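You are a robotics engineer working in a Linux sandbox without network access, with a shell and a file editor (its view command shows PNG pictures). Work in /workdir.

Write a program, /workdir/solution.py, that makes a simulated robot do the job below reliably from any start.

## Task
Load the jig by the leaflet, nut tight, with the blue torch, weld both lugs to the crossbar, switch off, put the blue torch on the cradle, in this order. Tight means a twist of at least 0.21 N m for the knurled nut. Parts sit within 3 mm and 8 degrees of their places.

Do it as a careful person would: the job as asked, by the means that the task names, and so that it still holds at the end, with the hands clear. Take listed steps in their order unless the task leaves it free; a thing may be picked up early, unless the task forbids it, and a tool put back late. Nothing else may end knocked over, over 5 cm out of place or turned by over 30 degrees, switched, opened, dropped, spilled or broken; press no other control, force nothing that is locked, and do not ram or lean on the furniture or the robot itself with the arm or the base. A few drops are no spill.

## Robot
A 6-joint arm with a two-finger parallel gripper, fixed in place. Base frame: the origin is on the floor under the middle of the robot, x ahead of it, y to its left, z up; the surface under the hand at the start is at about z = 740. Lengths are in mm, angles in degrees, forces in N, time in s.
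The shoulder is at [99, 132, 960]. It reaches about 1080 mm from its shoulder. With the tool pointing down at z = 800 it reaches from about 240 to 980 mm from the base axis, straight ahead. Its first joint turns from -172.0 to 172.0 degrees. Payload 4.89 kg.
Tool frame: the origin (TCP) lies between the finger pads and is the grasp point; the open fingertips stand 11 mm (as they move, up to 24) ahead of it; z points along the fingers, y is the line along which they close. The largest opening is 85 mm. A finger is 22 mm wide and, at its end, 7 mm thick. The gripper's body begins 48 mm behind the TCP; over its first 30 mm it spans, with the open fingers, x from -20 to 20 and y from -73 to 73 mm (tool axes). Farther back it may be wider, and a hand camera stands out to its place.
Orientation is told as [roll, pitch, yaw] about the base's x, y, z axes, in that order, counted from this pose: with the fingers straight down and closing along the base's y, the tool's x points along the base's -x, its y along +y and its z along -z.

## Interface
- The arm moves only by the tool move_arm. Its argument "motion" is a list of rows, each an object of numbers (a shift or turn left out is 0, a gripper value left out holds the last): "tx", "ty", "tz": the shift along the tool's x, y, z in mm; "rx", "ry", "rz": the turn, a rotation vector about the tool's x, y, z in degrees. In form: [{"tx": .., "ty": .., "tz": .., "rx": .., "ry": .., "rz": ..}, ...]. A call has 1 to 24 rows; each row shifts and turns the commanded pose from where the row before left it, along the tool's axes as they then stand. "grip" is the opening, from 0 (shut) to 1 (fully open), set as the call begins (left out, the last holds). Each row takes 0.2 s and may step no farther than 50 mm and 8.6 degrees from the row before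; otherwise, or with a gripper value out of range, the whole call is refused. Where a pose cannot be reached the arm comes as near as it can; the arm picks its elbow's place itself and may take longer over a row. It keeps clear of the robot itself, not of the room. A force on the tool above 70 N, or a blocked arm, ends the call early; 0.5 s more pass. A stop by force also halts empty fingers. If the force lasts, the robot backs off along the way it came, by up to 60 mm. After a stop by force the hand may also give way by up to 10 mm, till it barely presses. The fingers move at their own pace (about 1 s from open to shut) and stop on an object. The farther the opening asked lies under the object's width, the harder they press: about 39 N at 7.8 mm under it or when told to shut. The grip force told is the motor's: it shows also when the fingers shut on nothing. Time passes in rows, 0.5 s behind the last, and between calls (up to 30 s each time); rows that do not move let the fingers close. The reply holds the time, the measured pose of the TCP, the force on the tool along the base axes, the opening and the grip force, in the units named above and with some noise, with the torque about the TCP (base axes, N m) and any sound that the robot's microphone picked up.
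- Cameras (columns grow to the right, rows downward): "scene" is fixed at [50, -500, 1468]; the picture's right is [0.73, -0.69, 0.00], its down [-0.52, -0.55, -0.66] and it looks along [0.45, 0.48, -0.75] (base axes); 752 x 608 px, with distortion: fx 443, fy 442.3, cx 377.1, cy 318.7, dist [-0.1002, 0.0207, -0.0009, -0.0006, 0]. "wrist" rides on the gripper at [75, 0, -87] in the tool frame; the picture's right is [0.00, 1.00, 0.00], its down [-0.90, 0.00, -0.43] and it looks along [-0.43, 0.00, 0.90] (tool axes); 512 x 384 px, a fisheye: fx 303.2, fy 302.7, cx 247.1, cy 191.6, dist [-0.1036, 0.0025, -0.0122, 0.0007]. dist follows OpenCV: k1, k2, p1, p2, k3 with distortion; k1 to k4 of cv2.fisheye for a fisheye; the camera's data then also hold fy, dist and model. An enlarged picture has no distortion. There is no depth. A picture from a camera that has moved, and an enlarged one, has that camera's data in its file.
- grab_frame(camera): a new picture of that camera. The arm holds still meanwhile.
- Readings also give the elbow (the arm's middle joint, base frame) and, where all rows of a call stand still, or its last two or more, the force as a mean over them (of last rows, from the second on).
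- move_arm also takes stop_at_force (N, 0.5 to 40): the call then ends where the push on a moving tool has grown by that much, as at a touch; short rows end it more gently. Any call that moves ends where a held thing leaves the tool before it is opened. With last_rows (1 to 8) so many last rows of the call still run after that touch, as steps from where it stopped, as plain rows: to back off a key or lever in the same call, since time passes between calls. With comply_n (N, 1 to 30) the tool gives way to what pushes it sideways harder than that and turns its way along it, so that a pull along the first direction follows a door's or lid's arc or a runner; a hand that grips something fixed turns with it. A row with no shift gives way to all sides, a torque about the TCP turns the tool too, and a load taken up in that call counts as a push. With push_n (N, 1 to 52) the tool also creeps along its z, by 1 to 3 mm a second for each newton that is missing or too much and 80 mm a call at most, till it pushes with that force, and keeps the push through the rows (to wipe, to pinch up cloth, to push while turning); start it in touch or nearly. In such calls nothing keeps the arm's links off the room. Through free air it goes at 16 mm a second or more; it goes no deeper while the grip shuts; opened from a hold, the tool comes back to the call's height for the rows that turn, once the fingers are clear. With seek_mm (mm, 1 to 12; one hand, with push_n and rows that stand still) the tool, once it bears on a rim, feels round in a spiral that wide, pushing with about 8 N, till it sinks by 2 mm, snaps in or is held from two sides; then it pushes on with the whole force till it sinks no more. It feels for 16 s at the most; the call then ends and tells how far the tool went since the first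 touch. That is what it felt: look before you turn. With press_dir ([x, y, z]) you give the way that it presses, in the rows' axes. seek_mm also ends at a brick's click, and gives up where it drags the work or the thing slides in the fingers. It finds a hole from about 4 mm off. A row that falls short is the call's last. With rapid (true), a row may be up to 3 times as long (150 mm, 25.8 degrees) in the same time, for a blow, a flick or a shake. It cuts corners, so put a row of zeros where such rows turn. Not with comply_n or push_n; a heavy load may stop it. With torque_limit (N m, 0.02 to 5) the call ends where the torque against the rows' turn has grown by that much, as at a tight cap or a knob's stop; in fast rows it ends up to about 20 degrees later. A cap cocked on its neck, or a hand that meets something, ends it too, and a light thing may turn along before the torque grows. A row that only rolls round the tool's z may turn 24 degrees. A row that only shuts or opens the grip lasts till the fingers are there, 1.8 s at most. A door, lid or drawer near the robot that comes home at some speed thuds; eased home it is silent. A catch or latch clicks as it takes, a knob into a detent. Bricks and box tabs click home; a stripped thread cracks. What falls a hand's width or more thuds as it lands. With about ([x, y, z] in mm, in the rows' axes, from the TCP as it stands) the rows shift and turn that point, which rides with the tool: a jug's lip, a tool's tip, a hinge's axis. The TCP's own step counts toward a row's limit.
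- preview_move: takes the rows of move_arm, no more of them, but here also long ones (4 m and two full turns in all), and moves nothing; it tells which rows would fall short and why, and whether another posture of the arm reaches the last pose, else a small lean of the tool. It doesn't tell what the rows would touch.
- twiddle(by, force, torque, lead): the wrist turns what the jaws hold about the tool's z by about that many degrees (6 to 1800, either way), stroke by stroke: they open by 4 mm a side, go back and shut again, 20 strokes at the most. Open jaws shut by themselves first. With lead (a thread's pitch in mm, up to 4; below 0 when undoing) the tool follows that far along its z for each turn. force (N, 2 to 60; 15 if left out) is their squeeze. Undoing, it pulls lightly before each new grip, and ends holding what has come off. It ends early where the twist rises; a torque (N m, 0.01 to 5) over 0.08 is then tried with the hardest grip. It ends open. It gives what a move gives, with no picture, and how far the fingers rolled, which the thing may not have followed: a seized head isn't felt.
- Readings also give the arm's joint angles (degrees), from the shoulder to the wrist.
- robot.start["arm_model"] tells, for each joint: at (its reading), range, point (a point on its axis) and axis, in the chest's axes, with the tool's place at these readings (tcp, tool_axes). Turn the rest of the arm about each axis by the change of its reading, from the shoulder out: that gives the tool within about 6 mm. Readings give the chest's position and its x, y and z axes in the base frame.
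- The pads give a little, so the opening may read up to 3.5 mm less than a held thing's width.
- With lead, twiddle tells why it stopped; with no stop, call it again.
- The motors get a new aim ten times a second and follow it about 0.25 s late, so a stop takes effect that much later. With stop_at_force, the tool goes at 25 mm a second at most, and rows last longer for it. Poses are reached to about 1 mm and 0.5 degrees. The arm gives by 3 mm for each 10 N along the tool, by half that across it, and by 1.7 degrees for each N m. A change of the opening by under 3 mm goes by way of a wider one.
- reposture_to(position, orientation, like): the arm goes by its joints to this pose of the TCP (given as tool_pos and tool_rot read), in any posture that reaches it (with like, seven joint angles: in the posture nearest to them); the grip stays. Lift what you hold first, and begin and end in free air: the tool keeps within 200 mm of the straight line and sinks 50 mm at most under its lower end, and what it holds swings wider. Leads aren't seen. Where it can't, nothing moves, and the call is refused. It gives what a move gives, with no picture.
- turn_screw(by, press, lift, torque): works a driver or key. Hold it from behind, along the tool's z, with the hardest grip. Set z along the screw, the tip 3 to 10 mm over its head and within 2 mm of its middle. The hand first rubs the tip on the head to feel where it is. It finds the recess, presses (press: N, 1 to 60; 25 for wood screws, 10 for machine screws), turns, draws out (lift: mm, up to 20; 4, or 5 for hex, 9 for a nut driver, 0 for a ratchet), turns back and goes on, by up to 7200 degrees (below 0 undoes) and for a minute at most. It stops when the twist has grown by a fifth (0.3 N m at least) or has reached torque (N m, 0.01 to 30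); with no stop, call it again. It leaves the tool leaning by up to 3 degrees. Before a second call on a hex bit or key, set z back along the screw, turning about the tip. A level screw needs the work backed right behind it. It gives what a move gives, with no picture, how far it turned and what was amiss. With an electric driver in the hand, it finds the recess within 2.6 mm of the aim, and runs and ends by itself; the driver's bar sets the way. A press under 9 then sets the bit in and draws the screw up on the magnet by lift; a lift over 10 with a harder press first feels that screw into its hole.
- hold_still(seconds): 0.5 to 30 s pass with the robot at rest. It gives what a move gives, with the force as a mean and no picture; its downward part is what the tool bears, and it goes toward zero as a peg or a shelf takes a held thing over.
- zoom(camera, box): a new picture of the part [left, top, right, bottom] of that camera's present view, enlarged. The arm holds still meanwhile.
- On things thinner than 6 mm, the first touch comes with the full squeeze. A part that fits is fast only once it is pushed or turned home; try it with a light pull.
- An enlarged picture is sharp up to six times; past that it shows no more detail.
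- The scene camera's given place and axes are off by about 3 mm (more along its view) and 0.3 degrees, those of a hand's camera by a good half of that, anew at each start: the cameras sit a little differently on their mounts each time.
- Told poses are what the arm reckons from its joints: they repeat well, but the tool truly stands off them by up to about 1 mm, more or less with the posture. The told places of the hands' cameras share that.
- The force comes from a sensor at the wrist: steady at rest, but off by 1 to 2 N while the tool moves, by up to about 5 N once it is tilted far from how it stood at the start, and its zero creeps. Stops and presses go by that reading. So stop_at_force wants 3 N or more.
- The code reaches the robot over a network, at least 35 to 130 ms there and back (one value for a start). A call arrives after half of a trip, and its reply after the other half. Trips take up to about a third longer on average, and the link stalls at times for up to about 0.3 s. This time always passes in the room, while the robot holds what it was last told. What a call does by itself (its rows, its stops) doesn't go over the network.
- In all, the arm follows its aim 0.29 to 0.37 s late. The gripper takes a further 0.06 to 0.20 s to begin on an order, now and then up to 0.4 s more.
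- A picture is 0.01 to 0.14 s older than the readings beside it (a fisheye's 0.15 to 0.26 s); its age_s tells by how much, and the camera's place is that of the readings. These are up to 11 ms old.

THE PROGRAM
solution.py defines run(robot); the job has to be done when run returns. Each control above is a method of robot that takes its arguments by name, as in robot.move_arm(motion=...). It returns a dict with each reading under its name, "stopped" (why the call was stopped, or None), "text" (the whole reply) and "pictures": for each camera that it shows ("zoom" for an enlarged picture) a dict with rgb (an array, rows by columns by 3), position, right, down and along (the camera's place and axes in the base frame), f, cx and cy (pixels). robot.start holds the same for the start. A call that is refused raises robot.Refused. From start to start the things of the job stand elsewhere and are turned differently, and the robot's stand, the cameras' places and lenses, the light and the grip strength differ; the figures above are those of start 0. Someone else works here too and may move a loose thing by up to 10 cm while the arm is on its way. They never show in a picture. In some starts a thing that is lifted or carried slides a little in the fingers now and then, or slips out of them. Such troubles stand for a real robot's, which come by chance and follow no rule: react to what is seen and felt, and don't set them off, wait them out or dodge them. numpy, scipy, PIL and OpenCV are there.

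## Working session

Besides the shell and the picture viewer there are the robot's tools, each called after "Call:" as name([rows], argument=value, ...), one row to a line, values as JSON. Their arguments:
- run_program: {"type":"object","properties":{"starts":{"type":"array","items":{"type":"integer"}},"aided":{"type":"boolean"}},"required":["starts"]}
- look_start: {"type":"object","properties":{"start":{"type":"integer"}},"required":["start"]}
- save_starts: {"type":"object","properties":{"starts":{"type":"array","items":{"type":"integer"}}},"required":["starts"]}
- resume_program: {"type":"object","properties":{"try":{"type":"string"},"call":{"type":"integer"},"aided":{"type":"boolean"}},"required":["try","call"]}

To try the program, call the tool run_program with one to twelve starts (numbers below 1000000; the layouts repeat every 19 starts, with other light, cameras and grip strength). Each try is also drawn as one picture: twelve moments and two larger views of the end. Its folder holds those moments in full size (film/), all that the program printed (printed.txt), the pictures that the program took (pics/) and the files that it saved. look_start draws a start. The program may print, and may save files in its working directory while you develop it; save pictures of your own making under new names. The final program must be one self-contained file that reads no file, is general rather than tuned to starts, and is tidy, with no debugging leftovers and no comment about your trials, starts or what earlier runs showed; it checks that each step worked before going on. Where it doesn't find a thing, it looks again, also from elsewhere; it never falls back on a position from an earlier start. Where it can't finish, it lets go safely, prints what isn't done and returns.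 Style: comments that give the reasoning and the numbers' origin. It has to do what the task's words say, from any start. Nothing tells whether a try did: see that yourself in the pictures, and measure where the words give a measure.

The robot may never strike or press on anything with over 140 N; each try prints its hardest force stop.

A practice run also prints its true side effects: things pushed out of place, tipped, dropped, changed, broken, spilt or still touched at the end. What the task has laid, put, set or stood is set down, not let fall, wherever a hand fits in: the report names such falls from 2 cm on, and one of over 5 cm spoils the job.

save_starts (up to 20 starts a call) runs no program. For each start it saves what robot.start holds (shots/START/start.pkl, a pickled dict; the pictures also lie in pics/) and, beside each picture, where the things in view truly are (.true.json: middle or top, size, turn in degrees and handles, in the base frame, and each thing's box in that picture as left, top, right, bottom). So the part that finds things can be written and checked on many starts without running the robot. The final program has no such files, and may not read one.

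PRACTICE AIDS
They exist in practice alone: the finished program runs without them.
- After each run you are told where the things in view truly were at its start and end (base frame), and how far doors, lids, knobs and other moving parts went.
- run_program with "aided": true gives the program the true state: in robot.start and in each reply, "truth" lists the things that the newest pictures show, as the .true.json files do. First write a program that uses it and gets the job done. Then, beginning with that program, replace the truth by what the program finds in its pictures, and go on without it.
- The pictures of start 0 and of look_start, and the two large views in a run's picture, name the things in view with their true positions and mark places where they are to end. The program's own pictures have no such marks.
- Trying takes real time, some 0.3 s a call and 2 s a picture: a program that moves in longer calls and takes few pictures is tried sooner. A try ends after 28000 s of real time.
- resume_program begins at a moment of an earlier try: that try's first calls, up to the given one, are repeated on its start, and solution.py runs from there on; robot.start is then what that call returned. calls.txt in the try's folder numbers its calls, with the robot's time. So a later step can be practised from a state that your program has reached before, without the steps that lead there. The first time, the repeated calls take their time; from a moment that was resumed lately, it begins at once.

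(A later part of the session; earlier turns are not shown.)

```bash
cd /workdir; wc -l dev/src/*; cat dev/src/1_geometry.py dev/src/2_shapes.py
```

```text
  217 dev/src/1_geometry.py
  224 dev/src/2_shapes.py
  182 dev/src/3_vision.py
  271 dev/src/4_search.py
  111 dev/src/5_arm.py
  195 dev/src/6_plan.py
  555 dev/src/7_job.py
 1755 total
"""Load the lug jig, tighten the nut, weld both lugs, switch the torch off and put it on its cradle.

Every thing has a small 3-D model. Its edges are fitted to pictures of the hand camera to tell where it is,
and its solids tell which grips and ways are clear. Lengths are in mm, angles in degrees, forces in N.
Sizes of things were measured in calibrated close-up pictures; those of the robot come from its data sheet.
"""
import collections
import functools
import itertools
import math

import cv2
import numpy as np
from scipy.spatial.transform import Rotation

X, Y, Z = np.eye(3)
TABLE = 740.0


class GiveUp(Exception):
    """The job can't be taken further."""


# ---------------------------------------------------------------- geometry

def vec(*numbers):
    return np.array(numbers, float)


def norm(v):
    return float(np.linalg.norm(v))


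def unit(v):
    return v / (np.linalg.norm(v, axis=-1, keepdims=True) + 1e-12)


def turn(vector):
    """Rotation matrix of a rotation vector in degrees."""
    return cv2.Rodrigues(np.radians(np.asarray(vector, float)))[0]


def turn_of(R):
    return np.degrees(Rotation.from_matrix(R).as_rotvec())


def angle(a, b):
    return math.degrees(math.atan2(norm(np.cross(a, b)), a @ b))


def swing(a, b):
    """The shortest rotation that takes direction a to direction b."""
    return turn(unit(np.cross(a, b)) * angle(a, b))


def heading(v):
    return math.degrees(math.atan2(v[1], v[0]))


def wrap(degrees):
    return (degrees + 180) % 360 - 180


def grid(xs, ys, zs):
    return np.array(list(itertools.product(xs, ys, zs)), float)


def tool_down(yaw, pitch=0.0):
    """Fingers down; the camera side faces yaw + 180. A positive pitch lifts the camera side."""
    return turn(Z * yaw) @ np.diag([-1.0, 1.0, -1.0]) @ turn(Y * pitch)


class Pose:
    def __init__(self, p=(0, 0, 0), R=np.eye(3)):
        self.p, self.R = np.array(p, float), R

    def __call__(self, points):
        return np.asarray(points, float) @ self.R.T + self.p

    def __matmul__(self, other):
        return Pose(self(other.p), self.R @ other.R)

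    @property
    def inverse(self):
        return Pose(-self.R.T @ self.p, self.R.T)

    @property
    def axis(self):
        return self.R[:, 2]

    def shifted(self, by):
        return Pose(self.p + by, self.R)


class Shape:
    """Solids and edges of one rigid thing, in its own frame."""

    def __init__(self, name="", spacing=2.0):
        self.name, self.spacing = name, spacing
        self.spots = []  # points on the surface with the colour that they show
        self.solids = np.zeros((0, 16))  # centre, axes, half sizes, corner radius
        self.rods = []  # cylinders whose outline counts as an edge
        self.points = np.zeros((0, 3))
        self.tangents = np.zeros((0, 3))

    def block(self, centre, half, radius=0.0, R=np.eye(3)):
        self.solids = np.vstack([self.solids, np.r_[centre, R.ravel(), half, radius]])
        return self

    def rod(self, a, b, radius, outline=False):
        a, b = vec(*a), vec(*b)
        if outline:
            self.rods.append((a, b, radius))
        return self.block((a + b) / 2, (radius, radius, norm(b - a) / 2), radius, swing(Z, b - a))

    def post(self, x, y, low, high, radius, outline=False):
        return self.rod((x, y, low), (x, y, high), radius, outline)

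    def _edge(self, points, tangents):
        self.points = np.vstack([self.points, points])
        self.tangents = np.vstack([self.tangents, tangents])
        return self

    def _stations(self, length, least):
        n = max(least, round(length / self.spacing))
        return (np.arange(n)[:, None] + 0.5) / n

    def line(self, *corners):
        for a, b in zip(np.array(corners, float), np.array(corners, float)[1:]):
            t = self._stations(norm(b - a), 2)
            self._edge(a + t * (b - a), unit(b - a) + 0 * t)
        return self

    def circle(self, centre, radius, first=0, sweep=360, R=np.eye(3)):
        a = np.radians(first + sweep * self._stations(math.radians(sweep) * radius, sweep // 20))
        x, y = R[:, 0], R[:, 1]
        return self._edge(centre + radius * (np.cos(a) * x + np.sin(a) * y), np.cos(a) * y - np.sin(a) * x)

    def frame(self, centre, hx, hy, corner=0.0):
        """The straight stretches of a level rectangle."""
        for side in (1, -1):
            self.line(centre + vec(corner - hx, side * hy, 0), centre + vec(hx - corner, side * hy, 0))
            self.line(centre + vec(side * hx, corner - hy, 0), centre + vec(side * hx, hy - corner, 0))
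        return self

    def paint(self, colour, points):
        self.spots += [(colour, vec(*point)) for point in points]
        return self

    @property
    def radius(self):
        return float(np.linalg.norm(self.points, axis=1).max())

    def bulk(self, spacing):
        """Points all through the solids."""
        points = []
        for row in self.solids:
            half, radius = row[12:15], row[15]
            q = grid(*(np.linspace(-h, h, math.ceil(2 * h / spacing) + 1) for h in half))
            core = np.clip(q[:, :2], radius - half[:2], half[:2] - radius)
            out = q[:, :2] - core
            q[:, :2] = core + unit(out) * np.minimum(np.linalg.norm(out, axis=1, keepdims=True), radius)
            points.append(q @ row[3:12].reshape(3, 3).T + row[:3])
        return np.vstack(points)

    def body(self):
        """Points all through the thing, but for a bore along its z."""
        points = self.bulk(10 if self.radius > 60 else 5)
        return points[np.hypot(points[:, 0], points[:, 1]) > 5.5]

    def edges(self, eye):
        """Points and directions of all edges, with the outlines that the rods show to an eye there."""
        points, tangents = [self.points], [self.tangents]
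        for a, b, radius in self.rods:
            along = unit(b - a)
            out = eye - a - (eye - a) @ along * along
            if norm(out) > max(2 * radius, 0.12 * norm(eye - a)):
                t, sine = self._stations(norm(b - a), 2), radius / norm(out)
                for side in (1, -1):
                    normal = sine * unit(out) + side * math.sqrt(1 - sine ** 2) * np.cross(along, unit(out))
                    points.append(a + t * (b - a) + radius * normal)
                    tangents.append(along + 0 * t)
        return np.vstack(points), np.vstack(tangents)


class Solids:
    """The solids of some (shape, pose) pairs in one frame."""

    def __init__(self, placed):
        rows = [np.zeros((0, 16))]
        for shape, pose in placed:
            s = shape.solids
            rows.append(np.c_[pose(s[:, :3]), (pose.R @ s[:, 3:12].reshape(-1, 3, 3)).reshape(-1, 9), s[:, 12:]])
        self.rows = np.vstack(rows)

    @staticmethod
    def _distances(rows, points):
        q = np.abs((points - rows[:, None, :3]) @ rows[:, 3:12].reshape(-1, 3, 3)) - rows[:, None, 12:15]
        radius = rows[:, 15:]
        x, y, z = q[..., 0] + radius, q[..., 1] + radius, q[..., 2]
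        side = np.hypot(np.maximum(x, 0), np.maximum(y, 0)) + np.minimum(np.maximum(x, y), 0) - radius
        return np.hypot(np.maximum(side, 0), np.maximum(z, 0)) + np.minimum(np.maximum(side, z), 0)

    def distance(self, points, within=20.0):
        """Signed distance of each point from the nearest solid, told up to `within`."""
        points = np.atleast_2d(points)
        middle = (points.min(0) + points.max(0)) / 2
        reach = np.linalg.norm(points - middle, axis=1).max() + within
        near = self.rows[self._distances(self.rows, middle[None])[:, 0] < reach]
        return self._distances(near, points).min(0, initial=within)

    def hide(self, points, eye):
        """Which points are out of the eye's sight. The 3 mm steps are finer than the thinnest peg."""
        steps = np.arange(1.5, min(150, np.linalg.norm(eye - points, axis=1).min() - 5), 3)
        rays = points[:, None] + unit(eye - points)[:, None] * steps[:, None]
        return (self.distance(rays.reshape(-1, 3), 0).reshape(len(points), -1) < -0.2).any(1)


# ---------------------------------------------------------------- the hand

def fingertip(opening):
    """How far the fingertips stand ahead of the TCP: the fingers swing on links 57.5 long."""
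    return math.sqrt(57.5 ** 2 - (opening / 2 - 5.7) ** 2) - 33


def finger_shape(opening):
    half, tip, fingers = opening / 2, fingertip(opening), Shape()
    for side in (1, -1):
        fingers.block((0, side * (half + 3.5), tip - 5), (11, 3.5, 5))
        fingers.block((0, side * (half + 6.5), tip - 27.5), (11, 6.5, 17.5))
    return fingers


def palm_shape(opening):
    half, tip, palm = opening / 2, fingertip(opening), Shape().block((0, 0, -63), (22, 40, 15))
    for side in (1, -1):
        palm.block((0, side * (half + 17), tip - 58.5), (14, 17, 16.5))
        palm.block((0, side * (half + 10), tip - 58.5), (19.5, 10, 14))
    return palm


@functools.lru_cache(None)
def hand_points(opening):
    return np.vstack([finger_shape(opening).bulk(5.6), palm_shape(opening).bulk(10)])


# Balls (x, y, z, radius) round the gripper's body, the wrist and the camera with its bracket.
HAND_BALLS = np.array([(0, 0, -112, 44), (0, 0, -145, 46), (0, 0, -190, 50), (75, 0, -92, 33), (50, 0, -115, 25)])


# ---------------------------------------------------------------- the things

def ring(radius, z, count=8):
    return [turn(Z * 360 * k / count) @ vec(radius, 0, z) for k in range(count)]


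def jig_shape():
    """Origin on the plate between the yellow rings; x away from the label, y toward the stud."""
    jig = Shape("jig", 4).block((0, 5, -8), (125, 90, 8), 8).frame(vec(0, 5, 0), 125, 90, 12)
    for side in (1, -1):
        jig.circle(vec(85 * side, 0, 0), 11.3).circle(vec(85 * side, 0, 0), 5.9)
        jig.post(45 * side, -43.3, 0, 30, 5).post(112 * side, 80, 0, 6, 7.5).post(112 * side, -71, 0, 6, 7.5)
        jig.block((15.2 * side, 74, 50), (2.3, 7, 4))
    earth = [(120, -40, 4), (134, -40, 2), (152, -47, -2), (190, -67, -7), (250, -108, -10), (298, -164, -11),
             (340, -250, -11)]  # the stiff earth lead, from its bolt toward the welder
    for a, b in zip(earth, earth[1:]):
        jig.rod(a, b, 5)
    return jig.post(0, 38, 0, 76, 4).block((0, 74, 23), (17.5, 7, 23)).post(113, -40, 0, 10, 9)


def board_shape(name, hx, hy, pegs):
    board = Shape(name, 8).block((0, 0, -6), (hx, hy, 6), 8).frame(vec(0, 0, 0), hx, hy, 10)
    for x, y, radius, height in pegs:
        board.post(x, y, 0, height, radius)
    return board.paint("blue", grid(np.linspace(8 - hx, hx - 8, 6), (8 - hy, hy - 8), [0]))


def pin_board_shape():
    pegs = [(-15, -80, 12, 16), (50, -80, 12, 16), (-15, 0, 5.5, 13), (50, 0, 5.5, 13), (-60, 80, 3.5, 11)]
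    board = board_shape("pin board", 95, 120, pegs)
    for x in (-15, 50):
        board.circle(vec(x, -80, 16), 11.7)
    return board.block((10, 80, 3.5), (4, 18, 3.5)).block((60, 80, 3.5), (4, 18, 3.5))


def lug_board_shape():
    board = board_shape("lug board", 142.5, 40, [(x, 0, 4.7, 13) for x in (-107.5, -47.5, 22.5, 102.5)])
    for x in (-107.5, -47.5):
        board.circle(vec(x, 0, 13), 4.3)
    return board.post(22.5, 0, 0, 7, 12).post(102.5, 0, 0, 7, 12)


def leaflet_shape():
    """A card 420 wide that leans back on a strut; the origin is the middle of its lower edge."""
    up = unit(vec(0, 193, 265))
    leaflet = Shape("leaflet", 8).line(*grid((-210, 210), [0], [1]))
    for x in (-210, 210):
        leaflet.line(vec(x, 0, 0), vec(x, 0, 0) + 80 * up)
    leaflet.block(164 * up + vec(0, 2, -2), (210, 2, 164), R=swing(Z, up)).block((0, 160, 100), (210, 10, 100))
    leaflet.block(82 * up + vec(0, 22, -16), (210, 25, 82), R=swing(Z, up)).block((0, 100, 0), (210, 95, 7))
    return leaflet.paint("shiny", grid(np.linspace(-200, 200, 6), [0], [0]) + 8 * up)


WIRE_TIP = vec(157.5, 0, -78)
NOZZLE = turn(Y * 50) @ X
BUTTON = vec(48, 0, 26)


def torch_shape():
    """Origin in the middle of the handle; x toward the nozzle, z toward the button."""
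    torch = Shape("torch", 3).block((0, 0, 0), (16, 15, 64), 8, turn(Y * 90)).rod((-65, 0, 0), (-105, 0, 0), 11)
    for _, y, z in grid([0], (-6.8, 6.8), (-8, 8)):
        torch.rods.append((vec(-54, y, z), vec(54, y, z), 8))
    corners = BUTTON + np.array([(7.4, 5.7, -3), (-7.4, 5.7, -3), (-7.4, -5.7, -3), (7.4, -5.7, -3)])
    for a, b in zip(corners, np.roll(corners, 1, 0)):
        torch.rod(a, b, 3, True)
    torch.block(BUTTON - 3 * Z, (8, 6.3, 3))
    for x in (65.5, 72.7):  # the hexagon of the collar
        torch.line(*[turn(X * 60 * k) @ vec(x, 0, 11.2) + 0.5 * Z for k in range(7)])
    torch.rod((62, 0, 0), (72.7, 0, 0), 9.7).rod((74, 0, 0), (85, 0, 0), 6.3, True).rod((85, 0, 0), (94, 0, -2), 5.5)
    for back, front, radius in ((92, 62, 6.3), (62, 32, 9), (16, 8, 2.3)):
        torch.rod(WIRE_TIP - back * NOZZLE, WIRE_TIP - front * NOZZLE, radius, True)
    for back in (62, 32):
        torch.circle(WIRE_TIP - back * NOZZLE, 9, R=swing(Z, NOZZLE))
    torch.rod(WIRE_TIP - 32 * NOZZLE, WIRE_TIP - 16 * NOZZLE, 6)
    return torch.paint("blue", grid(range(-50, 30, 15), [0], [16])).paint("red", BUTTON + ring(5, 0, 4))


def cradle_shape():
    """In the frame of the torch that rests on it, with the welder behind."""
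    cradle = Shape("cradle").block((0, 0, -93.5), (75, 36, 1.5))
    for x in (-50, 50):
        cradle.block((x, 0, -55), (6, 20, 39))
        for y in (-21.5, 21.5):
            cradle.block((x, y, -9), (5, 4.5, 8))
    return cradle.block((-45, -350, 70), (120, 160, 165))


class Part(Shape):
    """A part to be loaded. Its origin is its middle and z its bore.

    width: between the pads, which close along y. rests: the turns from upright in which it may be found.
    likes: the turns that leave it looking the same.
    """

    def __init__(self, name, count, width, rests=(), likes=(), round=False, spacing=2.0):
        super().__init__(name, spacing)
        self.count, self.width, self.round = count, width, round
        self.flank = self.bites = self.full = None
        self.rests = [np.eye(3)] + [turn(r) for r in rests]
        self.likes = [np.eye(3)] + [turn(r) for r in likes]

    def gripped(self, flank, full, xs, zs):
        """flank: points that the pads can press on; `full` of them make a sure grip. The fingertips go to (x, z)."""
        self.flank, self.full, self.bites = flank, full, grid(xs, [0], zs)
        return self


def pin_shape():
    pin = Part("pin", 2, 12, rests=[X * 99.5], round=True)
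    pin.post(0, 0, -34.5, -23, 6, True).post(0, 0, -23, -17, 15).post(0, 0, -17, 33.5, 6, True).post(0, 0, 33, 37.5, 4)
    pin.circle(Z * -17, 14.5).circle(Z * -22.5, 15).circle(Z * 37.5, 4).circle(Z * -37.5, 4.3)
    pin.gripped(grid([0], [0], range(-16, 34)), 28, [0], (5, -3, -9, 13))
    return pin.paint("grey", ring(10.5, -17) + [Z * 37.5]).paint("shiny", grid([0], [5.5], (-29, 0, 10, 20)))


def bush_shape():
    bush = Part("bush", 2, 19, rests=[X * 90], likes=[X * 180], round=True).post(0, 0, -24, 24, 9.5, True)
    for end in (25, -25):
        bush.circle(Z * end, 8.4).circle(Z * end, 6.3).circle(Z * end * 0.952, 9.5)
    bush.gripped(grid([0], [0], range(-24, 24)), 25, [0], (-2, -9, 6, 13))
    return bush.paint("grey", ring(7.5, 25)).paint("shiny", grid([0], [9], (-15, 0, 15)))


def spacer_shape():
    spacer = Part("spacer", 2, 28, rests=[X * 30, X * 55, X * 90], likes=[X * 180], round=True)
    spacer.post(0, 0, -10, 10, 14, True)
    for end in (10, -10):
        spacer.circle(Z * end, 13.7).circle(Z * end, 5.6).paint("copper", ring(10, end))
    spacer.gripped(grid([0], [0], range(-10, 10)), 16, [0], (-6.5, -3, 0))
    return spacer.paint("copper", ring(14, 3))


def nut_shape():
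    nut = Part("nut", 1, 30, rests=[X * 25, X * 50, X * 90, X * 180], round=True)
    nut.post(0, 0, -4, 7, 15, True).post(0, 0, -8, 8, 10).circle(Z * 8, 13.8).circle(Z * 8, 4.3).circle(Z * -4, 15)
    nut.circle(Z * -8, 10).circle(Z * -8, 4.3)
    nut.gripped(grid([0], [0], range(-4, 7)), 11, [0], (-4.5, -2, 0))
    return nut.paint("brass", ring(9, 8) + ring(15, 2) + ring(7, -8))


def lug_shape():
    """Its flat side faces -x."""
    lug = Part("lug", 2, 44, likes=[X * 180], spacing=3).post(0, 0, -4, 4, 22).block((-11.5, 0, 0), (11.5, 22, 4))
    for z in (4, -4):
        lug.line((0, 22, z), (-23, 22, z), (-23, -22, z), (0, -22, z)).circle(Z * z, 22.3, -90, 180).circle(Z * z, 5.5)
    lug.gripped(grid(range(-19, 0, 3), [0], np.arange(-3.5, 4)), 56, [-9], (-6, -2))
    return lug.paint("grey", ring(15, 4))


def strap_shape():
    strap = Part("strap", 1, 24, likes=[X * 180, Y * 180, Z * 180], spacing=3)
    strap.block((0, 0, 0), (42, 12, 5), 2)
    for z in (5, -5):
        strap.frame(Z * z, 41.7, 11.7, 3).circle(Z * z, 4.5).paint("red", grid((-32, -16, 16, 32), (-6, 6), [z]))
    strap.gripped(grid(range(-40, 41, 4), [0], np.arange(-4.5, 5)), 50, (0, 8, -8), (-7, -3))
    return strap.paint("red", grid((-32, -16, 16, 32), (-12, 12), [0]))


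def bar_shape():
    """A square tube. Its rounded long edges look fuzzy, so they count for less than its holes and ends."""
    bar = Part("crossbar", 1, 40, likes=[X * 180, Y * 180, Z * 180], spacing=10)
    bar.block((0, 0, 0), (20, 20, 110), 4.5, turn(Y * 90))
    for _, y, z in grid([0], (-18.9, 18.9), (-18.9, 18.9)):
        bar.line((-110, y, z), (110, y, z))
    bar.spacing = 3
    for end, _, z in grid((-1, 1), [0], (-20, 20)):
        bar.line((110 * end, -16, z), (110 * end, 16, z)).circle(vec(85 * end, 0, z), 10)
    bar.gripped(grid(range(-60, 61, 4), [0], range(-19, 20, 2)), 55, (0, 14, -14, 21, -21, 28, -28, 42, -42), (-4, 4))
    return bar.paint("grey", grid((-50, 0, 50), (-20, 0, 20), (0, 20)))


JIG, PIN_BOARD, LUG_BOARD, LEAFLET = jig_shape(), pin_board_shape(), lug_board_shape(), leaflet_shape()
TORCH, CRADLE, LEAD = torch_shape(), cradle_shape(), Shape("lead").rod((-105, 0, 0), (-240, 50, -85), 12)
PIN, BUSH, BAR, SPACER = pin_shape(), bush_shape(), bar_shape(), spacer_shape()
LUG, STRAP, NUT = lug_shape(), strap_shape(), nut_shape()

PARTS = (BAR, STRAP, LUG, NUT, SPACER, PIN, BUSH)

# The leaflet's order. Each step: the part, its place in the jig, and how far it sinks once it is over its guide.
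# The crossbar and the lugs have play on their guides; each is aimed 0.3 away from the other.
# The nut's place is where its thread meets the stud's.
Step = collections.namedtuple("Step", "part place depth")
STEPS = ([Step(PIN, Pose((u, 0, 23)), 14.5) for u in (-85, 85)]
         + [Step(BUSH, Pose((u, 0, 31)), 55) for u in (-85, 85)]
         + [Step(BAR, Pose((0, 0.3, 26)), 55)]
         + [Step(SPACER, Pose((u, -43.3, 10)), 30) for u in (-45, 45)]
         + [Step(LUG, Pose((u, -43.6, 24), turn(Z * -90)), 10) for u in (-45, 45)]
         + [Step(STRAP, Pose((0, 38, 51), turn(Z * 90)), 30)]
         + [Step(NUT, Pose((0, 38, 72)), 12)])
```

```bash
cd /workdir; cat dev/src/3_vision.py
```

```text
# ---------------------------------------------------------------- seeing

# The hand camera on its mount, in the tool's frame (columns: right, down, along).
CAMERA = Pose((75, 0, -87.4), turn(Y * -25.55) @ turn(Z * 90))
CLEAR_EDGE = 0.04  # relative step of brightness per pixel that stands well above the grain


def pixels(lens, q):
    """Where points given in a camera's frame fall in its picture."""
    x = q[:, :2] / np.maximum(q[:, 2:], 1.0)
    r = np.linalg.norm(x, axis=1, keepdims=True) + 1e-9
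    if lens.get("model") == "fisheye":
        a = np.arctan(r)
        x = x / r * a * np.polyval(np.r_[lens["dist"][::-1], 1], a * a)
    elif "dist" in lens:
        x = x * np.polyval(np.r_[lens["dist"][1::-1], 1], np.minimum(r * r, 3))
    return x * (lens["f"], lens.get("fy", lens["f"])) + (lens["cx"], lens["cy"])


def sample(image, uv):
    uv = uv.astype(np.float32)
    return cv2.remap(image, uv[..., 0], uv[..., 1], cv2.INTER_LINEAR)


def structure(rgb, blur):
    """Structure tensor of the colours, relative to the brightness round about: alike in bright and dim light."""
    image = cv2.GaussianBlur(rgb.astype(np.float32), (0, 0), blur)
    level = cv2.GaussianBlur(image, (0, 0), 4) + 20
    gx, gy = (cv2.Sobel(image, cv2.CV_32F, i, 1 - i, scale=0.125) / level for i in (1, 0))
    return np.dstack([(gx * gx).mean(2), (gx * gy).mean(2), (gy * gy).mean(2)])


def edge_strength(tensor, nx, ny):
    """How much more the picture changes along the normal (nx, ny) than across it."""
    xx, xy, yy = tensor[..., 0], tensor[..., 1], tensor[..., 2]
    along = np.maximum(xx * nx * nx + 2 * xy * nx * ny + yy * ny * ny, 0)
    return np.maximum(np.sqrt(along) - 1.5 * np.sqrt(np.maximum(xx + yy - along, 0)), 0)


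class Picture:
    def __init__(self, data, tool_position=None, opening=85.0, mount=CAMERA):
        """With tool_position it is the hand camera's; then its place follows from the tool's and the mount."""
        self.rgb, self.lens, self.opening = data["rgb"], data, opening
        axes = Rotation.from_matrix(np.c_[data["right"], data["down"], data["along"]]).as_matrix()
        self.camera = Pose(data["position"], axes)
        self.tensor = structure(self.rgb, 1.0)
        self.dim = np.percentile(self.rgb.max(2), 30) / 255  # about the brightness of the dark table
        self.tool = None
        if tool_position is not None:
            self.tool = Pose(tool_position, axes @ CAMERA.R.T)
            self.camera = self.tool @ mount

    def project(self, points):
        return pixels(self.lens, self.camera.inverse(np.atleast_2d(points)))

    def pixel(self, point):
        """The size of a pixel there, in mm."""
        return norm(point - self.camera.p) / self.lens["f"]

    def shows(self, points, margin=4):
        uv = self.project(points)
        return ((uv > margin) & (uv < vec(*self.rgb.shape[1::-1]) - margin)).all(1)

    def plan(self, corner, size, step):
        """The xy plane of the pose `corner` as seen from above, and which of it is in view."""
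        # The mapping is smooth, so every eighth point is enough.
        x, y = np.meshgrid(*(step * (np.arange(0, n, 8) + 3.5) for n in size))
        uv = self.project(corner(np.c_[x.ravel(), y.ravel(), np.zeros(x.size)])).reshape(*x.shape, 2)
        uv = cv2.resize(uv.astype(np.float32), None, fx=8, fy=8)[:size[1], :size[0]]
        return sample(self.rgb, uv), ((uv > 4) & (uv < np.float32(self.rgb.shape[1::-1]) - 4)).all(2)


class Sighting:
    """The edges of a shape that one picture should show, about where the shape is thought to be."""

    def __init__(self, picture, shape, pose, others):
        self.picture = picture
        eye = picture.camera.p
        points, tangents = shape.edges(pose.inverse(eye))
        keep = picture.shows(pose(points))
        if keep.any():
            keep[keep] = ~Solids([(shape, pose)]).hide(pose(points[keep]), eye)
        self.own = max(1, keep.sum())
        if keep.any():
            hand = [(make(picture.opening), picture.tool) for make in (finger_shape, palm_shape)]
            keep[keep] = ~Solids(list(others) + hand).hide(pose(points[keep]), eye)
        self.points, self.tangents = points[keep], tangents[keep]

    def profiles(self, pose, reach):
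        """Edge strength within `reach` mm across each edge; also the offsets in mm, and the planes' normals."""
        picture, points, tangents = self.picture, pose(self.points), self.tangents @ pose.R.T
        rays = points - picture.camera.p
        normals = unit(np.cross(tangents, rays))
        uv = picture.project(points)
        along = unit(picture.project(points + 0.1 * tangents) - uv)
        across = np.c_[-along[:, 1], along[:, 0]]
        per_mm = ((picture.project(points + 0.1 * normals) - uv) * across).sum(1) * 10
        width = max(reach * np.median(np.abs(per_mm)), 1.0)
        steps = np.linspace(-width, width, 2 * math.ceil(2 * width) + 1)
        tensor = sample(picture.tensor, uv[:, None] + across[:, None] * steps[:, None])
        return edge_strength(tensor, across[:, :1], across[:, 1:]), steps / per_mm[:, None], normals

    def match(self, pose, reach, nearest=False):
        """For each edge point: how far along its normal the likeliest edge lies, and how much that counts."""
        strength, offsets, normals = self.profiles(pose, 1.3 * reach)
        before, at, after = strength[:, :-2], strength[:, 1:-1], strength[:, 2:]
        t = np.linspace(-1, 1, strength.shape[1])[1:-1]
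        worth = np.sqrt(np.minimum(at, CLEAR_EDGE) if nearest else at) * (1 - 0.7 * t * t)
        worth *= (at >= before) & (at > after)
        i, k = np.arange(len(worth)), worth.argmax(1)
        a, b, c = before[i, k], at[i, k], after[i, k]
        between = np.clip(0.5 * (a - c) / np.minimum(a - 2 * b + c, -1e-6), -0.5, 0.5)
        offset = offsets[i, k + 1] + between * (offsets[:, 1] - offsets[:, 0])
        return offset, np.minimum(b / CLEAR_EDGE, 1) ** 2 * (worth[i, k] > 0), normals

    def score(self, pose):
        """The share of the edges that the picture bears out, 0 to 1."""
        tolerance = max(0.5, 0.8 * self.picture.pixel(pose.p))
        offset, weight, _ = self.match(pose, 2 * tolerance, nearest=True)
        return float((np.sqrt(weight) * np.clip(2 - np.abs(offset) / tolerance, 0, 1)).mean())


def sightings(shape, pose, pictures, others):
    seen = [Sighting(picture, shape, pose, others) for picture in pictures]
    return [s for s in seen if len(s.points) >= max(12, 0.3 * s.own)]


def equations(seen, pose, reach):
    """Weighted linear equations for a small shift and turn (radians, about its origin) of a shape."""
    for s in seen:
        offset, weight, normals = s.match(pose, reach)
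        points = pose(s.points)
        pixel = s.picture.pixel(pose.p)
        # The errors within a picture go together, so a whole picture counts like one fine measurement.
        weight = np.sqrt(weight / (1 + (offset / max(reach / 2, pixel)) ** 2) / len(offset)) / (0.03 + 0.15 * pixel)
        yield s, points, normals * weight[:, None], offset * weight


def fit(shape, pose, pictures, others=(), slack=(5, 5, 1, 1, 1, 10), axes=np.eye(3), reaches=(3, 1.5, 0.8)):
    """Fit a shape to pictures. `slack`: how far its place and turn may be off along and about `axes`.

    Returns the pose and the share of its edges that the pictures bear out.
    """
    prior = np.kron(np.eye(2), axes.T) / np.r_[slack[:3], np.radians(slack[3:])][:, None]
    start = pose
    for reach in reaches:
        seen = sightings(shape, pose, pictures, others)
        if not seen:
            return pose, 0.0
        for _ in range(3):
            A = [prior]
            b = [prior @ np.r_[start.p - pose.p, np.radians(turn_of(start.R @ pose.R.T))]]
            for _, points, normals, offset in equations(seen, pose, reach):
                A.append(np.c_[normals, np.cross(points - pose.p, normals)])
                b.append(offset)
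            step = np.linalg.lstsq(np.vstack(A), np.concatenate(b), rcond=None)[0]
            pose = Pose(pose.p + step[:3], turn(np.degrees(step[3:])) @ pose.R)
    return pose, float(np.average([s.score(pose) for s in seen], weights=[len(s.points) for s in seen]))


def calibrate(shape, pose, pictures, mount):
    """Fit a level shape and the hand camera's mount together, from pictures taken all round it."""
    # The mount is told to within about 2 mm and 0.2 degrees.
    prior = np.diag(np.r_[0, 0, 0, 1e4, 1e4, 0, [1 / 3] * 3, [1 / math.radians(0.4)] * 3])
    for reach in (6, 4, 2, 1.2, 0.8):
        seen = sightings(shape, pose, pictures, ())
        for _ in range(3):
            A = [prior]
            b = [prior @ np.r_[[0] * 6, CAMERA.p - mount.p, np.radians(turn_of(CAMERA.R @ mount.R.T))]]
            for s, points, normals, offset in equations(seen, pose, reach):
                R, eye = s.picture.tool.R, s.picture.camera.p
                A.append(np.c_[normals, np.cross(points - pose.p, normals),
                               -normals @ R, -np.cross(points - eye, normals) @ R])
                b.append(offset)
            step = np.linalg.lstsq(np.vstack(A), np.concatenate(b), rcond=None)[0]
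            pose = Pose(pose.p + step[:3], turn(np.degrees(step[3:6])) @ pose.R)
            mount = Pose(mount.p + step[6:9], turn(np.degrees(step[9:])) @ mount.R)
            for picture in pictures:
                picture.camera = picture.tool @ mount
    return pose, mount, min((s.score(pose) for s in seen), default=0.0)
```

```bash
cd /workdir; cat dev/src/4_search.py
```

```text
# ---------------------------------------------------------------- searching

# Hue from, hue to, least and most saturation of the things' colours, with room for the cameras' casts.
COLOURS = {"blue": (195, 240, 0.35, 1), "red": (340, 372, 0.35, 1), "copper": (12, 40, 0.28, 1),
           "brass": (37, 80, 0.25, 1), "grey": (0, 360, 0, 0.33), "shiny": (0, 360, 0, 0.33)}
BINS = 8  # directions of edges told apart in a search
CELL = 2.0


def colour_masks(rgb, dim):
    hue, saturation, value = cv2.split(cv2.cvtColor(rgb.astype(np.float32) / 255, cv2.COLOR_RGB2HSV))
    masks = {name: ((hue - a) % 360 <= b - a) & (saturation >= least) & (saturation <= most)
             for name, (a, b, least, most) in COLOURS.items()}
    masks["brass"] |= (hue > 45) & (hue < 100) & (saturation > 0.1) & (value > 0.92)  # in a glare
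    masks["shiny"] &= value > 1.35 * dim
    return masks


def colour_share(shape, pose, pictures, others):
    """The share of a shape's visible surface that has its colour."""
    points, hits = pose([point for _, point in shape.spots]), []
    for picture in pictures:
        hidden = Solids([(shape, pose), *others]).hide(points, picture.camera.p)
        masks = colour_masks(sample(picture.rgb, picture.project(points)[None]), picture.dim)
        hits += [masks[shape.spots[i][0]][0, i] for i in np.flatnonzero(picture.shows(points) & ~hidden)]
    return float(np.mean(hits)) if hits else 0.0


class Overview:
    """Pictures laid together as seen from above, to try a shape's outline at every place at once.

    At each height the pictures agree only about the edges that truly lie at that height.
    """

    def __init__(self, pictures, centre, half, R=np.eye(3)):
        """It covers `half` round the centre, along the axes R."""
        self.pictures = pictures
        self.size = 2 * np.ceil(np.ones(2) * half / CELL).astype(int)
        self.frame = Pose(np.r_[centre[:2], 0], R) @ Pose(np.r_[-self.size * CELL / 2, 0])
        self.flat = [self._flatten(picture) for picture in pictures]
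        self.layers = {}

    def _flatten(self, picture):
        """One picture on the table's plane: a map for each edge direction and colour, and its weight."""
        camera = self.frame.inverse @ picture.camera
        eye, n = camera.p, 2 * min(400, int(self.size.max() * CELL / 2) + 60)
        middle = eye[:2] + camera.axis[:2] * (TABLE - eye[2]) / camera.axis[2]
        low = middle - n / 2
        rgb, inside = picture.plan(self.frame @ Pose(np.r_[low, TABLE]), (n, n), 1.0)
        x, y = np.meshgrid(*(np.arange(n, dtype=np.float32) + np.float32(low[i] - eye[i]) for i in (0, 1)))
        steep = 1 / (1 + (x * x + y * y) / np.float32(eye[2] - TABLE) ** 2)
        weight = cv2.erode(inside.astype(np.uint8), np.ones((5, 5))) * steep ** 3

        def shrunk(values):
            return cv2.resize(255 * values * weight, (n // 2, n // 2), interpolation=cv2.INTER_AREA).astype(np.uint8)

        tensor, maps = structure(rgb, 1.0), []
        for a in np.arange(BINS) * math.pi / BINS:
            strength = edge_strength(tensor, np.float32(-math.sin(a)), np.float32(math.cos(a)))
            maps.append(shrunk(cv2.dilate(strength / (strength + CLEAR_EDGE), np.ones((2, 2)))))
        maps += [shrunk(mask.astype(np.float32)) for mask in colour_masks(rgb, picture.dim).values()]
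        return eye, low + 0.5, maps + [shrunk(1)]

    def layer(self, z, channel):
        z = 4 * round(z / 4)
        if (z, channel) not in self.layers:
            total = np.zeros(self.size[::-1], np.float32)
            for eye, low, maps in self.flat:
                scale = (eye[2] - TABLE) / max(eye[2] - z, 1)
                warp = np.c_[scale * np.eye(2), (eye[:2] * (1 - scale) - low) / CELL]
                total += cv2.warpAffine(maps[channel], warp, tuple(map(int, self.size)),
                                        flags=cv2.INTER_LINEAR | cv2.WARP_INVERSE_MAP)
            self.layers[z, channel] = (total + 3 if channel == -1 else
                                       (255 * total / self.layer(z, -1)).astype(np.uint8))
        return self.layers[z, channel]

    def _sum(self, points, channels):
        w, h = self.size
        total = np.zeros((h, w), np.uint16)
        for (x, y, z), channel in zip(points, channels):
            i, j = round(x / CELL), round(y / CELL)
            if abs(i) < w and abs(j) < h:
                part = self.layer(z, channel)[max(j, 0):h + min(j, 0), max(i, 0):w + min(i, 0)]
                total[max(-j, 0):h - max(j, 0), max(-i, 0):w - max(i, 0)] += part
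        return total / np.float32(255 * max(1, len(points)))

    def guesses(self, shape, rest, z, yaws):
        """Poses of a shape at height z, turned from upright by `rest`, the likeliest first."""
        eye, solids = 1e4 * rest[2], Solids([(shape, Pose())])
        points, tangents = shape.edges(eye)
        keep = np.flatnonzero(~solids.hide(points, eye) & (np.abs(tangents @ rest[2]) < 0.9))
        keep = keep[::len(keep) // 120 + 1]
        spots = np.array([point for _, point in shape.spots])
        shown = np.flatnonzero(~solids.hide(spots, eye))
        colours = [BINS + list(COLOURS).index(shape.spots[i][0]) for i in shown]
        tried = [Pose(Z * z, self.frame.R.T @ turn(Z * yaw) @ rest) for yaw in yaws]
        best, which = np.zeros(self.size[::-1], np.float32), np.zeros(self.size[::-1], int)
        for k, pose in enumerate(tried):
            t = tangents[keep] @ pose.R.T
            bins = np.round(np.arctan2(t[:, 1], t[:, 0]) * BINS / math.pi).astype(int) % BINS
            score = self._sum(pose(points[keep]), bins) * (0.2 + self._sum(pose(spots[shown]), colours))
            which[score > best] = k
            best = np.maximum(best, score)
        for _ in range(80):
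            j, i = np.unravel_index(best.argmax(), best.shape)
            if best[j, i] < 0.08:
                break
            yield self.frame @ tried[which[j, i]].shifted(CELL * vec(i, j, 0))
            cv2.circle(best, (int(i), int(j)), 5, 0, -1)


def all_round(shape, sweep=360):
    """Yaws so close together that no point of the outline is over 3 mm from its place."""
    return np.linspace(0, sweep, max(12, round(math.radians(sweep) * shape.radius / 6)), endpoint=False)


def best_views(pictures, shape, pose, count=4):
    """The pictures that show most of a shape, the nearest first."""
    points = pose(shape.points[::4])
    worth = [picture.shows(points).mean() / picture.pixel(pose.p) for picture in pictures]
    return [pictures[i] for i in np.argsort(worth)[::-1][:count] if worth[i] > 0]


def confirm(shape, guess, pictures, others):
    """Fit a guess; the score joins its edges and its colour."""
    views = best_views(pictures, shape, guess)
    lean = 1 if angle(guess.axis, Z) < 5 else 10
    pose, score = fit(shape, guess, views, others, (5, 5, 1, lean, lean, 10), reaches=(4, 2, 1))
    return score and score * min(1.0, 0.2 + colour_share(shape, pose, views, others)), pose


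def could_rest(part, pose, room):
    """Whether a part could be there: it neither cuts into anything nor hangs in the air, give or take 6.5 mm."""
    points = pose(part.body)
    return abs(min(room.distance(points).min(), points[:, 2].min() - TABLE)) < 6.5


def candidates(part, overview, others, count):
    """Scored poses of a part in every way that it may rest, on the table or on a board or the jig."""
    room = Solids(others)
    for rest, floor in itertools.product(part.rests, (TABLE, TABLE + 15)):
        upright = rest[2, 2] > 0.99
        yaws = [0] if upright and part.round else all_round(part, 180 if part in (BAR, STRAP, BUSH) else 360)
        guesses = overview.guesses(part, rest, floor - (part.body @ rest[2]).min(), yaws)
        for guess in itertools.islice((g for g in guesses if could_rest(part, g, room)), count):
            score, pose = confirm(part, guess, overview.pictures, others)
            if could_rest(part, pose, room):
                yield score * (1 if upright else 0.9), part, pose


def find_fixtures(overview, jig):
    """The boards, the leaflet and the torch on its cradle, as (shape, pose); None if the torch isn't seen."""
    found = [(JIG, jig)]
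    facing = heading(jig.R[:, 0]) - 90 + np.arange(-45, 45, 1.5)  # the leaflet faces the jig
    for shape, z, yaws in ((PIN_BOARD, TABLE + 12, None), (LUG_BOARD, TABLE + 12, None),
                           (LEAFLET, TABLE, facing), (TORCH, TABLE + 95, None)):
        guesses = overview.guesses(shape, np.eye(3), z, all_round(shape) if yaws is None else yaws)
        score, pose = max((confirm(shape, guess, overview.pictures, found) for guess in itertools.islice(guesses, 4)),
                          key=lambda c: c[0], default=(0, None))
        if score > 0.15:
            found.append((shape, pose))
        elif shape is TORCH:
            return None
    return found + [(LEAD, pose), (CRADLE, pose)]


def find_parts(overview, wanted, earlier, others, false):
    """The likeliest places of the wanted parts ({part: how many}), as (part, pose), the surest first.

    `earlier` places are tried too; `false` tells where a part only seems to be.
    """
    found = []
    for count in (4, 12):
        short = [part for part in wanted if sum(p is part for p, _ in found) < wanted[part]]
        known = others + found
        options = [c for part in short for c in candidates(part, overview, known, count if part.round else count // 2)]
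        for part, pose in earlier:
            score, pose = confirm(part, pose, overview.pictures, known)
            options.append((score, part, pose))
        for score, part, pose in sorted(options, key=lambda c: -c[0]):
            if (score > 0.38 and sum(p is part for p, _ in found) < wanted.get(part, 0) and not false(part, pose)
                    and Solids(found).distance(pose(part.body)).min() > -3
                    and all(norm(pose.p - other.p) > 8 for _, other in found)):
                found.append((part, pose))
    return found


def squared(part, pose):
    """The same pose, made exactly upright if it nearly is, and with a round part's x axis level."""
    R = min((pose.R @ like for like in part.likes), key=lambda R: -round(R[2, 2], 3))
    tilt = angle(R[:, 2], Z)
    if part.round:
        return Pose(pose.p, turn(Z * (heading(R[:, 2]) + 90)) @ turn(X * tilt) if tilt > 3 else np.eye(3))
    return Pose(pose.p, R if tilt > 3 else swing(R[:, 2], Z) @ R)


def pinpoint(part, guess, pictures, others):
    """A part's pose and score from close pictures, whichever way it rests near the guess."""
    def polish(pose, lean):
        pose, rise = fit(part, pose, pictures, others, (3, 3, 3, lean, lean, 8))[0], 2
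        height = pose(part.body)[:, 2].min() - TABLE
        if height < 5:  # the table's height is better known than two pictures can tell it
            pose, rise = pose.shifted(-height * Z), 0.1
        pose, score = fit(part, pose, pictures, others, (2, 2, rise, lean / 3, lean / 3, 3), reaches=(1.5, 0.8))
        return squared(part, pose), score * min(1.0, 0.3 + colour_share(part, pose, pictures, others))

    options = [confirm(part, guess, pictures, others)]
    if options[0][0] < 0.75 and part.round:
        overview = Overview(pictures, guess.p, 40)
        options += [(score, pose) for score, _, pose in candidates(part, overview, others, 3)]
    pose = squared(part, max(options, key=lambda o: o[0])[1])
    leaning = polish(pose, 8)
    if pose.axis[2] > 0.95:
        # A flat part's tilt is hard to tell, and it is seldom tilted.
        upright = polish(Pose(pose.p, swing(pose.axis, Z) @ pose.R), 0.1)
        if upright[1] > leaning[1] - 0.05:
            return upright
    return leaning


def spot_jig(picture):
    """A rough pose of the jig: two yellow rings 170 apart, and the yellow label that tells its ends apart."""
    low, step = vec(-400, -1100), 1.5
    rgb = picture.plan(Pose(np.r_[low, TABLE + 16]), (1067, 1467), step)[0].astype(np.float32)
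    yellow = (np.minimum(rgb[..., 0], rgb[..., 1]) - rgb[..., 2]) / (rgb.max(2) + 15) > 0.27
    _, _, stats, centres = cv2.connectedComponentsWithStats(
        cv2.morphologyEx(yellow.astype(np.uint8), cv2.MORPH_CLOSE, np.ones((5, 5))))
    area = stats[:, cv2.CC_STAT_AREA] * step ** 2
    blobs = centres[(area > 120) & (area < 900)] * step + low
    found = []
    for a, b in itertools.permutations(blobs, 2):
        if abs(norm(b - a) - 170) < 8:
            pose = Pose(np.r_[(a + b) / 2, TABLE + 16], turn(Z * heading(b - a)))
            label = np.linalg.norm(blobs - pose((-112, 40, 0))[:2], axis=1).min()
            found.append((label + abs(norm(b - a) - 170), pose))
    error, pose = min(found, key=lambda f: f[0], default=(math.inf, None))
    return pose if error < 12 else None


def in_fingers(shape, expected, picture, others):
    """The pose and score of a held thing. The pads centre it; it can only pivot between them and slide downward."""
    tool = picture.tool
    closing = tool.R[:, 1]
    down = unit(-Z + closing[2] * closing)
    axes = np.c_[np.cross(closing, down), closing, down]

    def refine(guess, sink, pivot):
        return fit(shape, guess, [picture], others, (1.2, 0.4, sink, 0.4, pivot, 0.4), axes, (2, 1, 0.6))

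    def slid(drop, pivot):
        R = turn(closing * pivot)
        return Pose(tool.p + R @ (expected.p - tool.p) + drop * down, R @ expected.R)

    pose, score = refine(expected, 1.2, 0.6)
    if score < 0.8:
        tries = [refine(slid(drop, pivot), 6, 4) for drop in range(0, 29, 4) for pivot in (0, 5, -5, 12, -12)]
        # Among so many tries one may fit a little better by chance, so a pivot has to earn its keep.
        return max([(pose, score)] + [(other, worth - 0.04 - 0.008 * norm(turn_of(other.R @ expected.R.T)))
                                      for other, worth in tries], key=lambda t: t[1])
    return pose, score


def bead_cover(before, after, seam):
    """For each eighth of a seam, the share of a strip along its corner that has taken on another look."""
    points = seam(grid(np.arange(-21.75, 22, 0.5), np.arange(-3.5, 3.6, 0.5), [0]))
    old, new = (np.log(sample(p.rgb, p.project(points).reshape(88, -1, 2)).mean(2) + 15) for p in (before, after))
    near = np.ones((3, 3))  # the two pictures may be half a millimetre apart
    changed = (new > cv2.dilate(old, near) + 0.25) | (new < cv2.erode(old, near) - 0.25)
    return changed.reshape(8, -1).mean(1)
```

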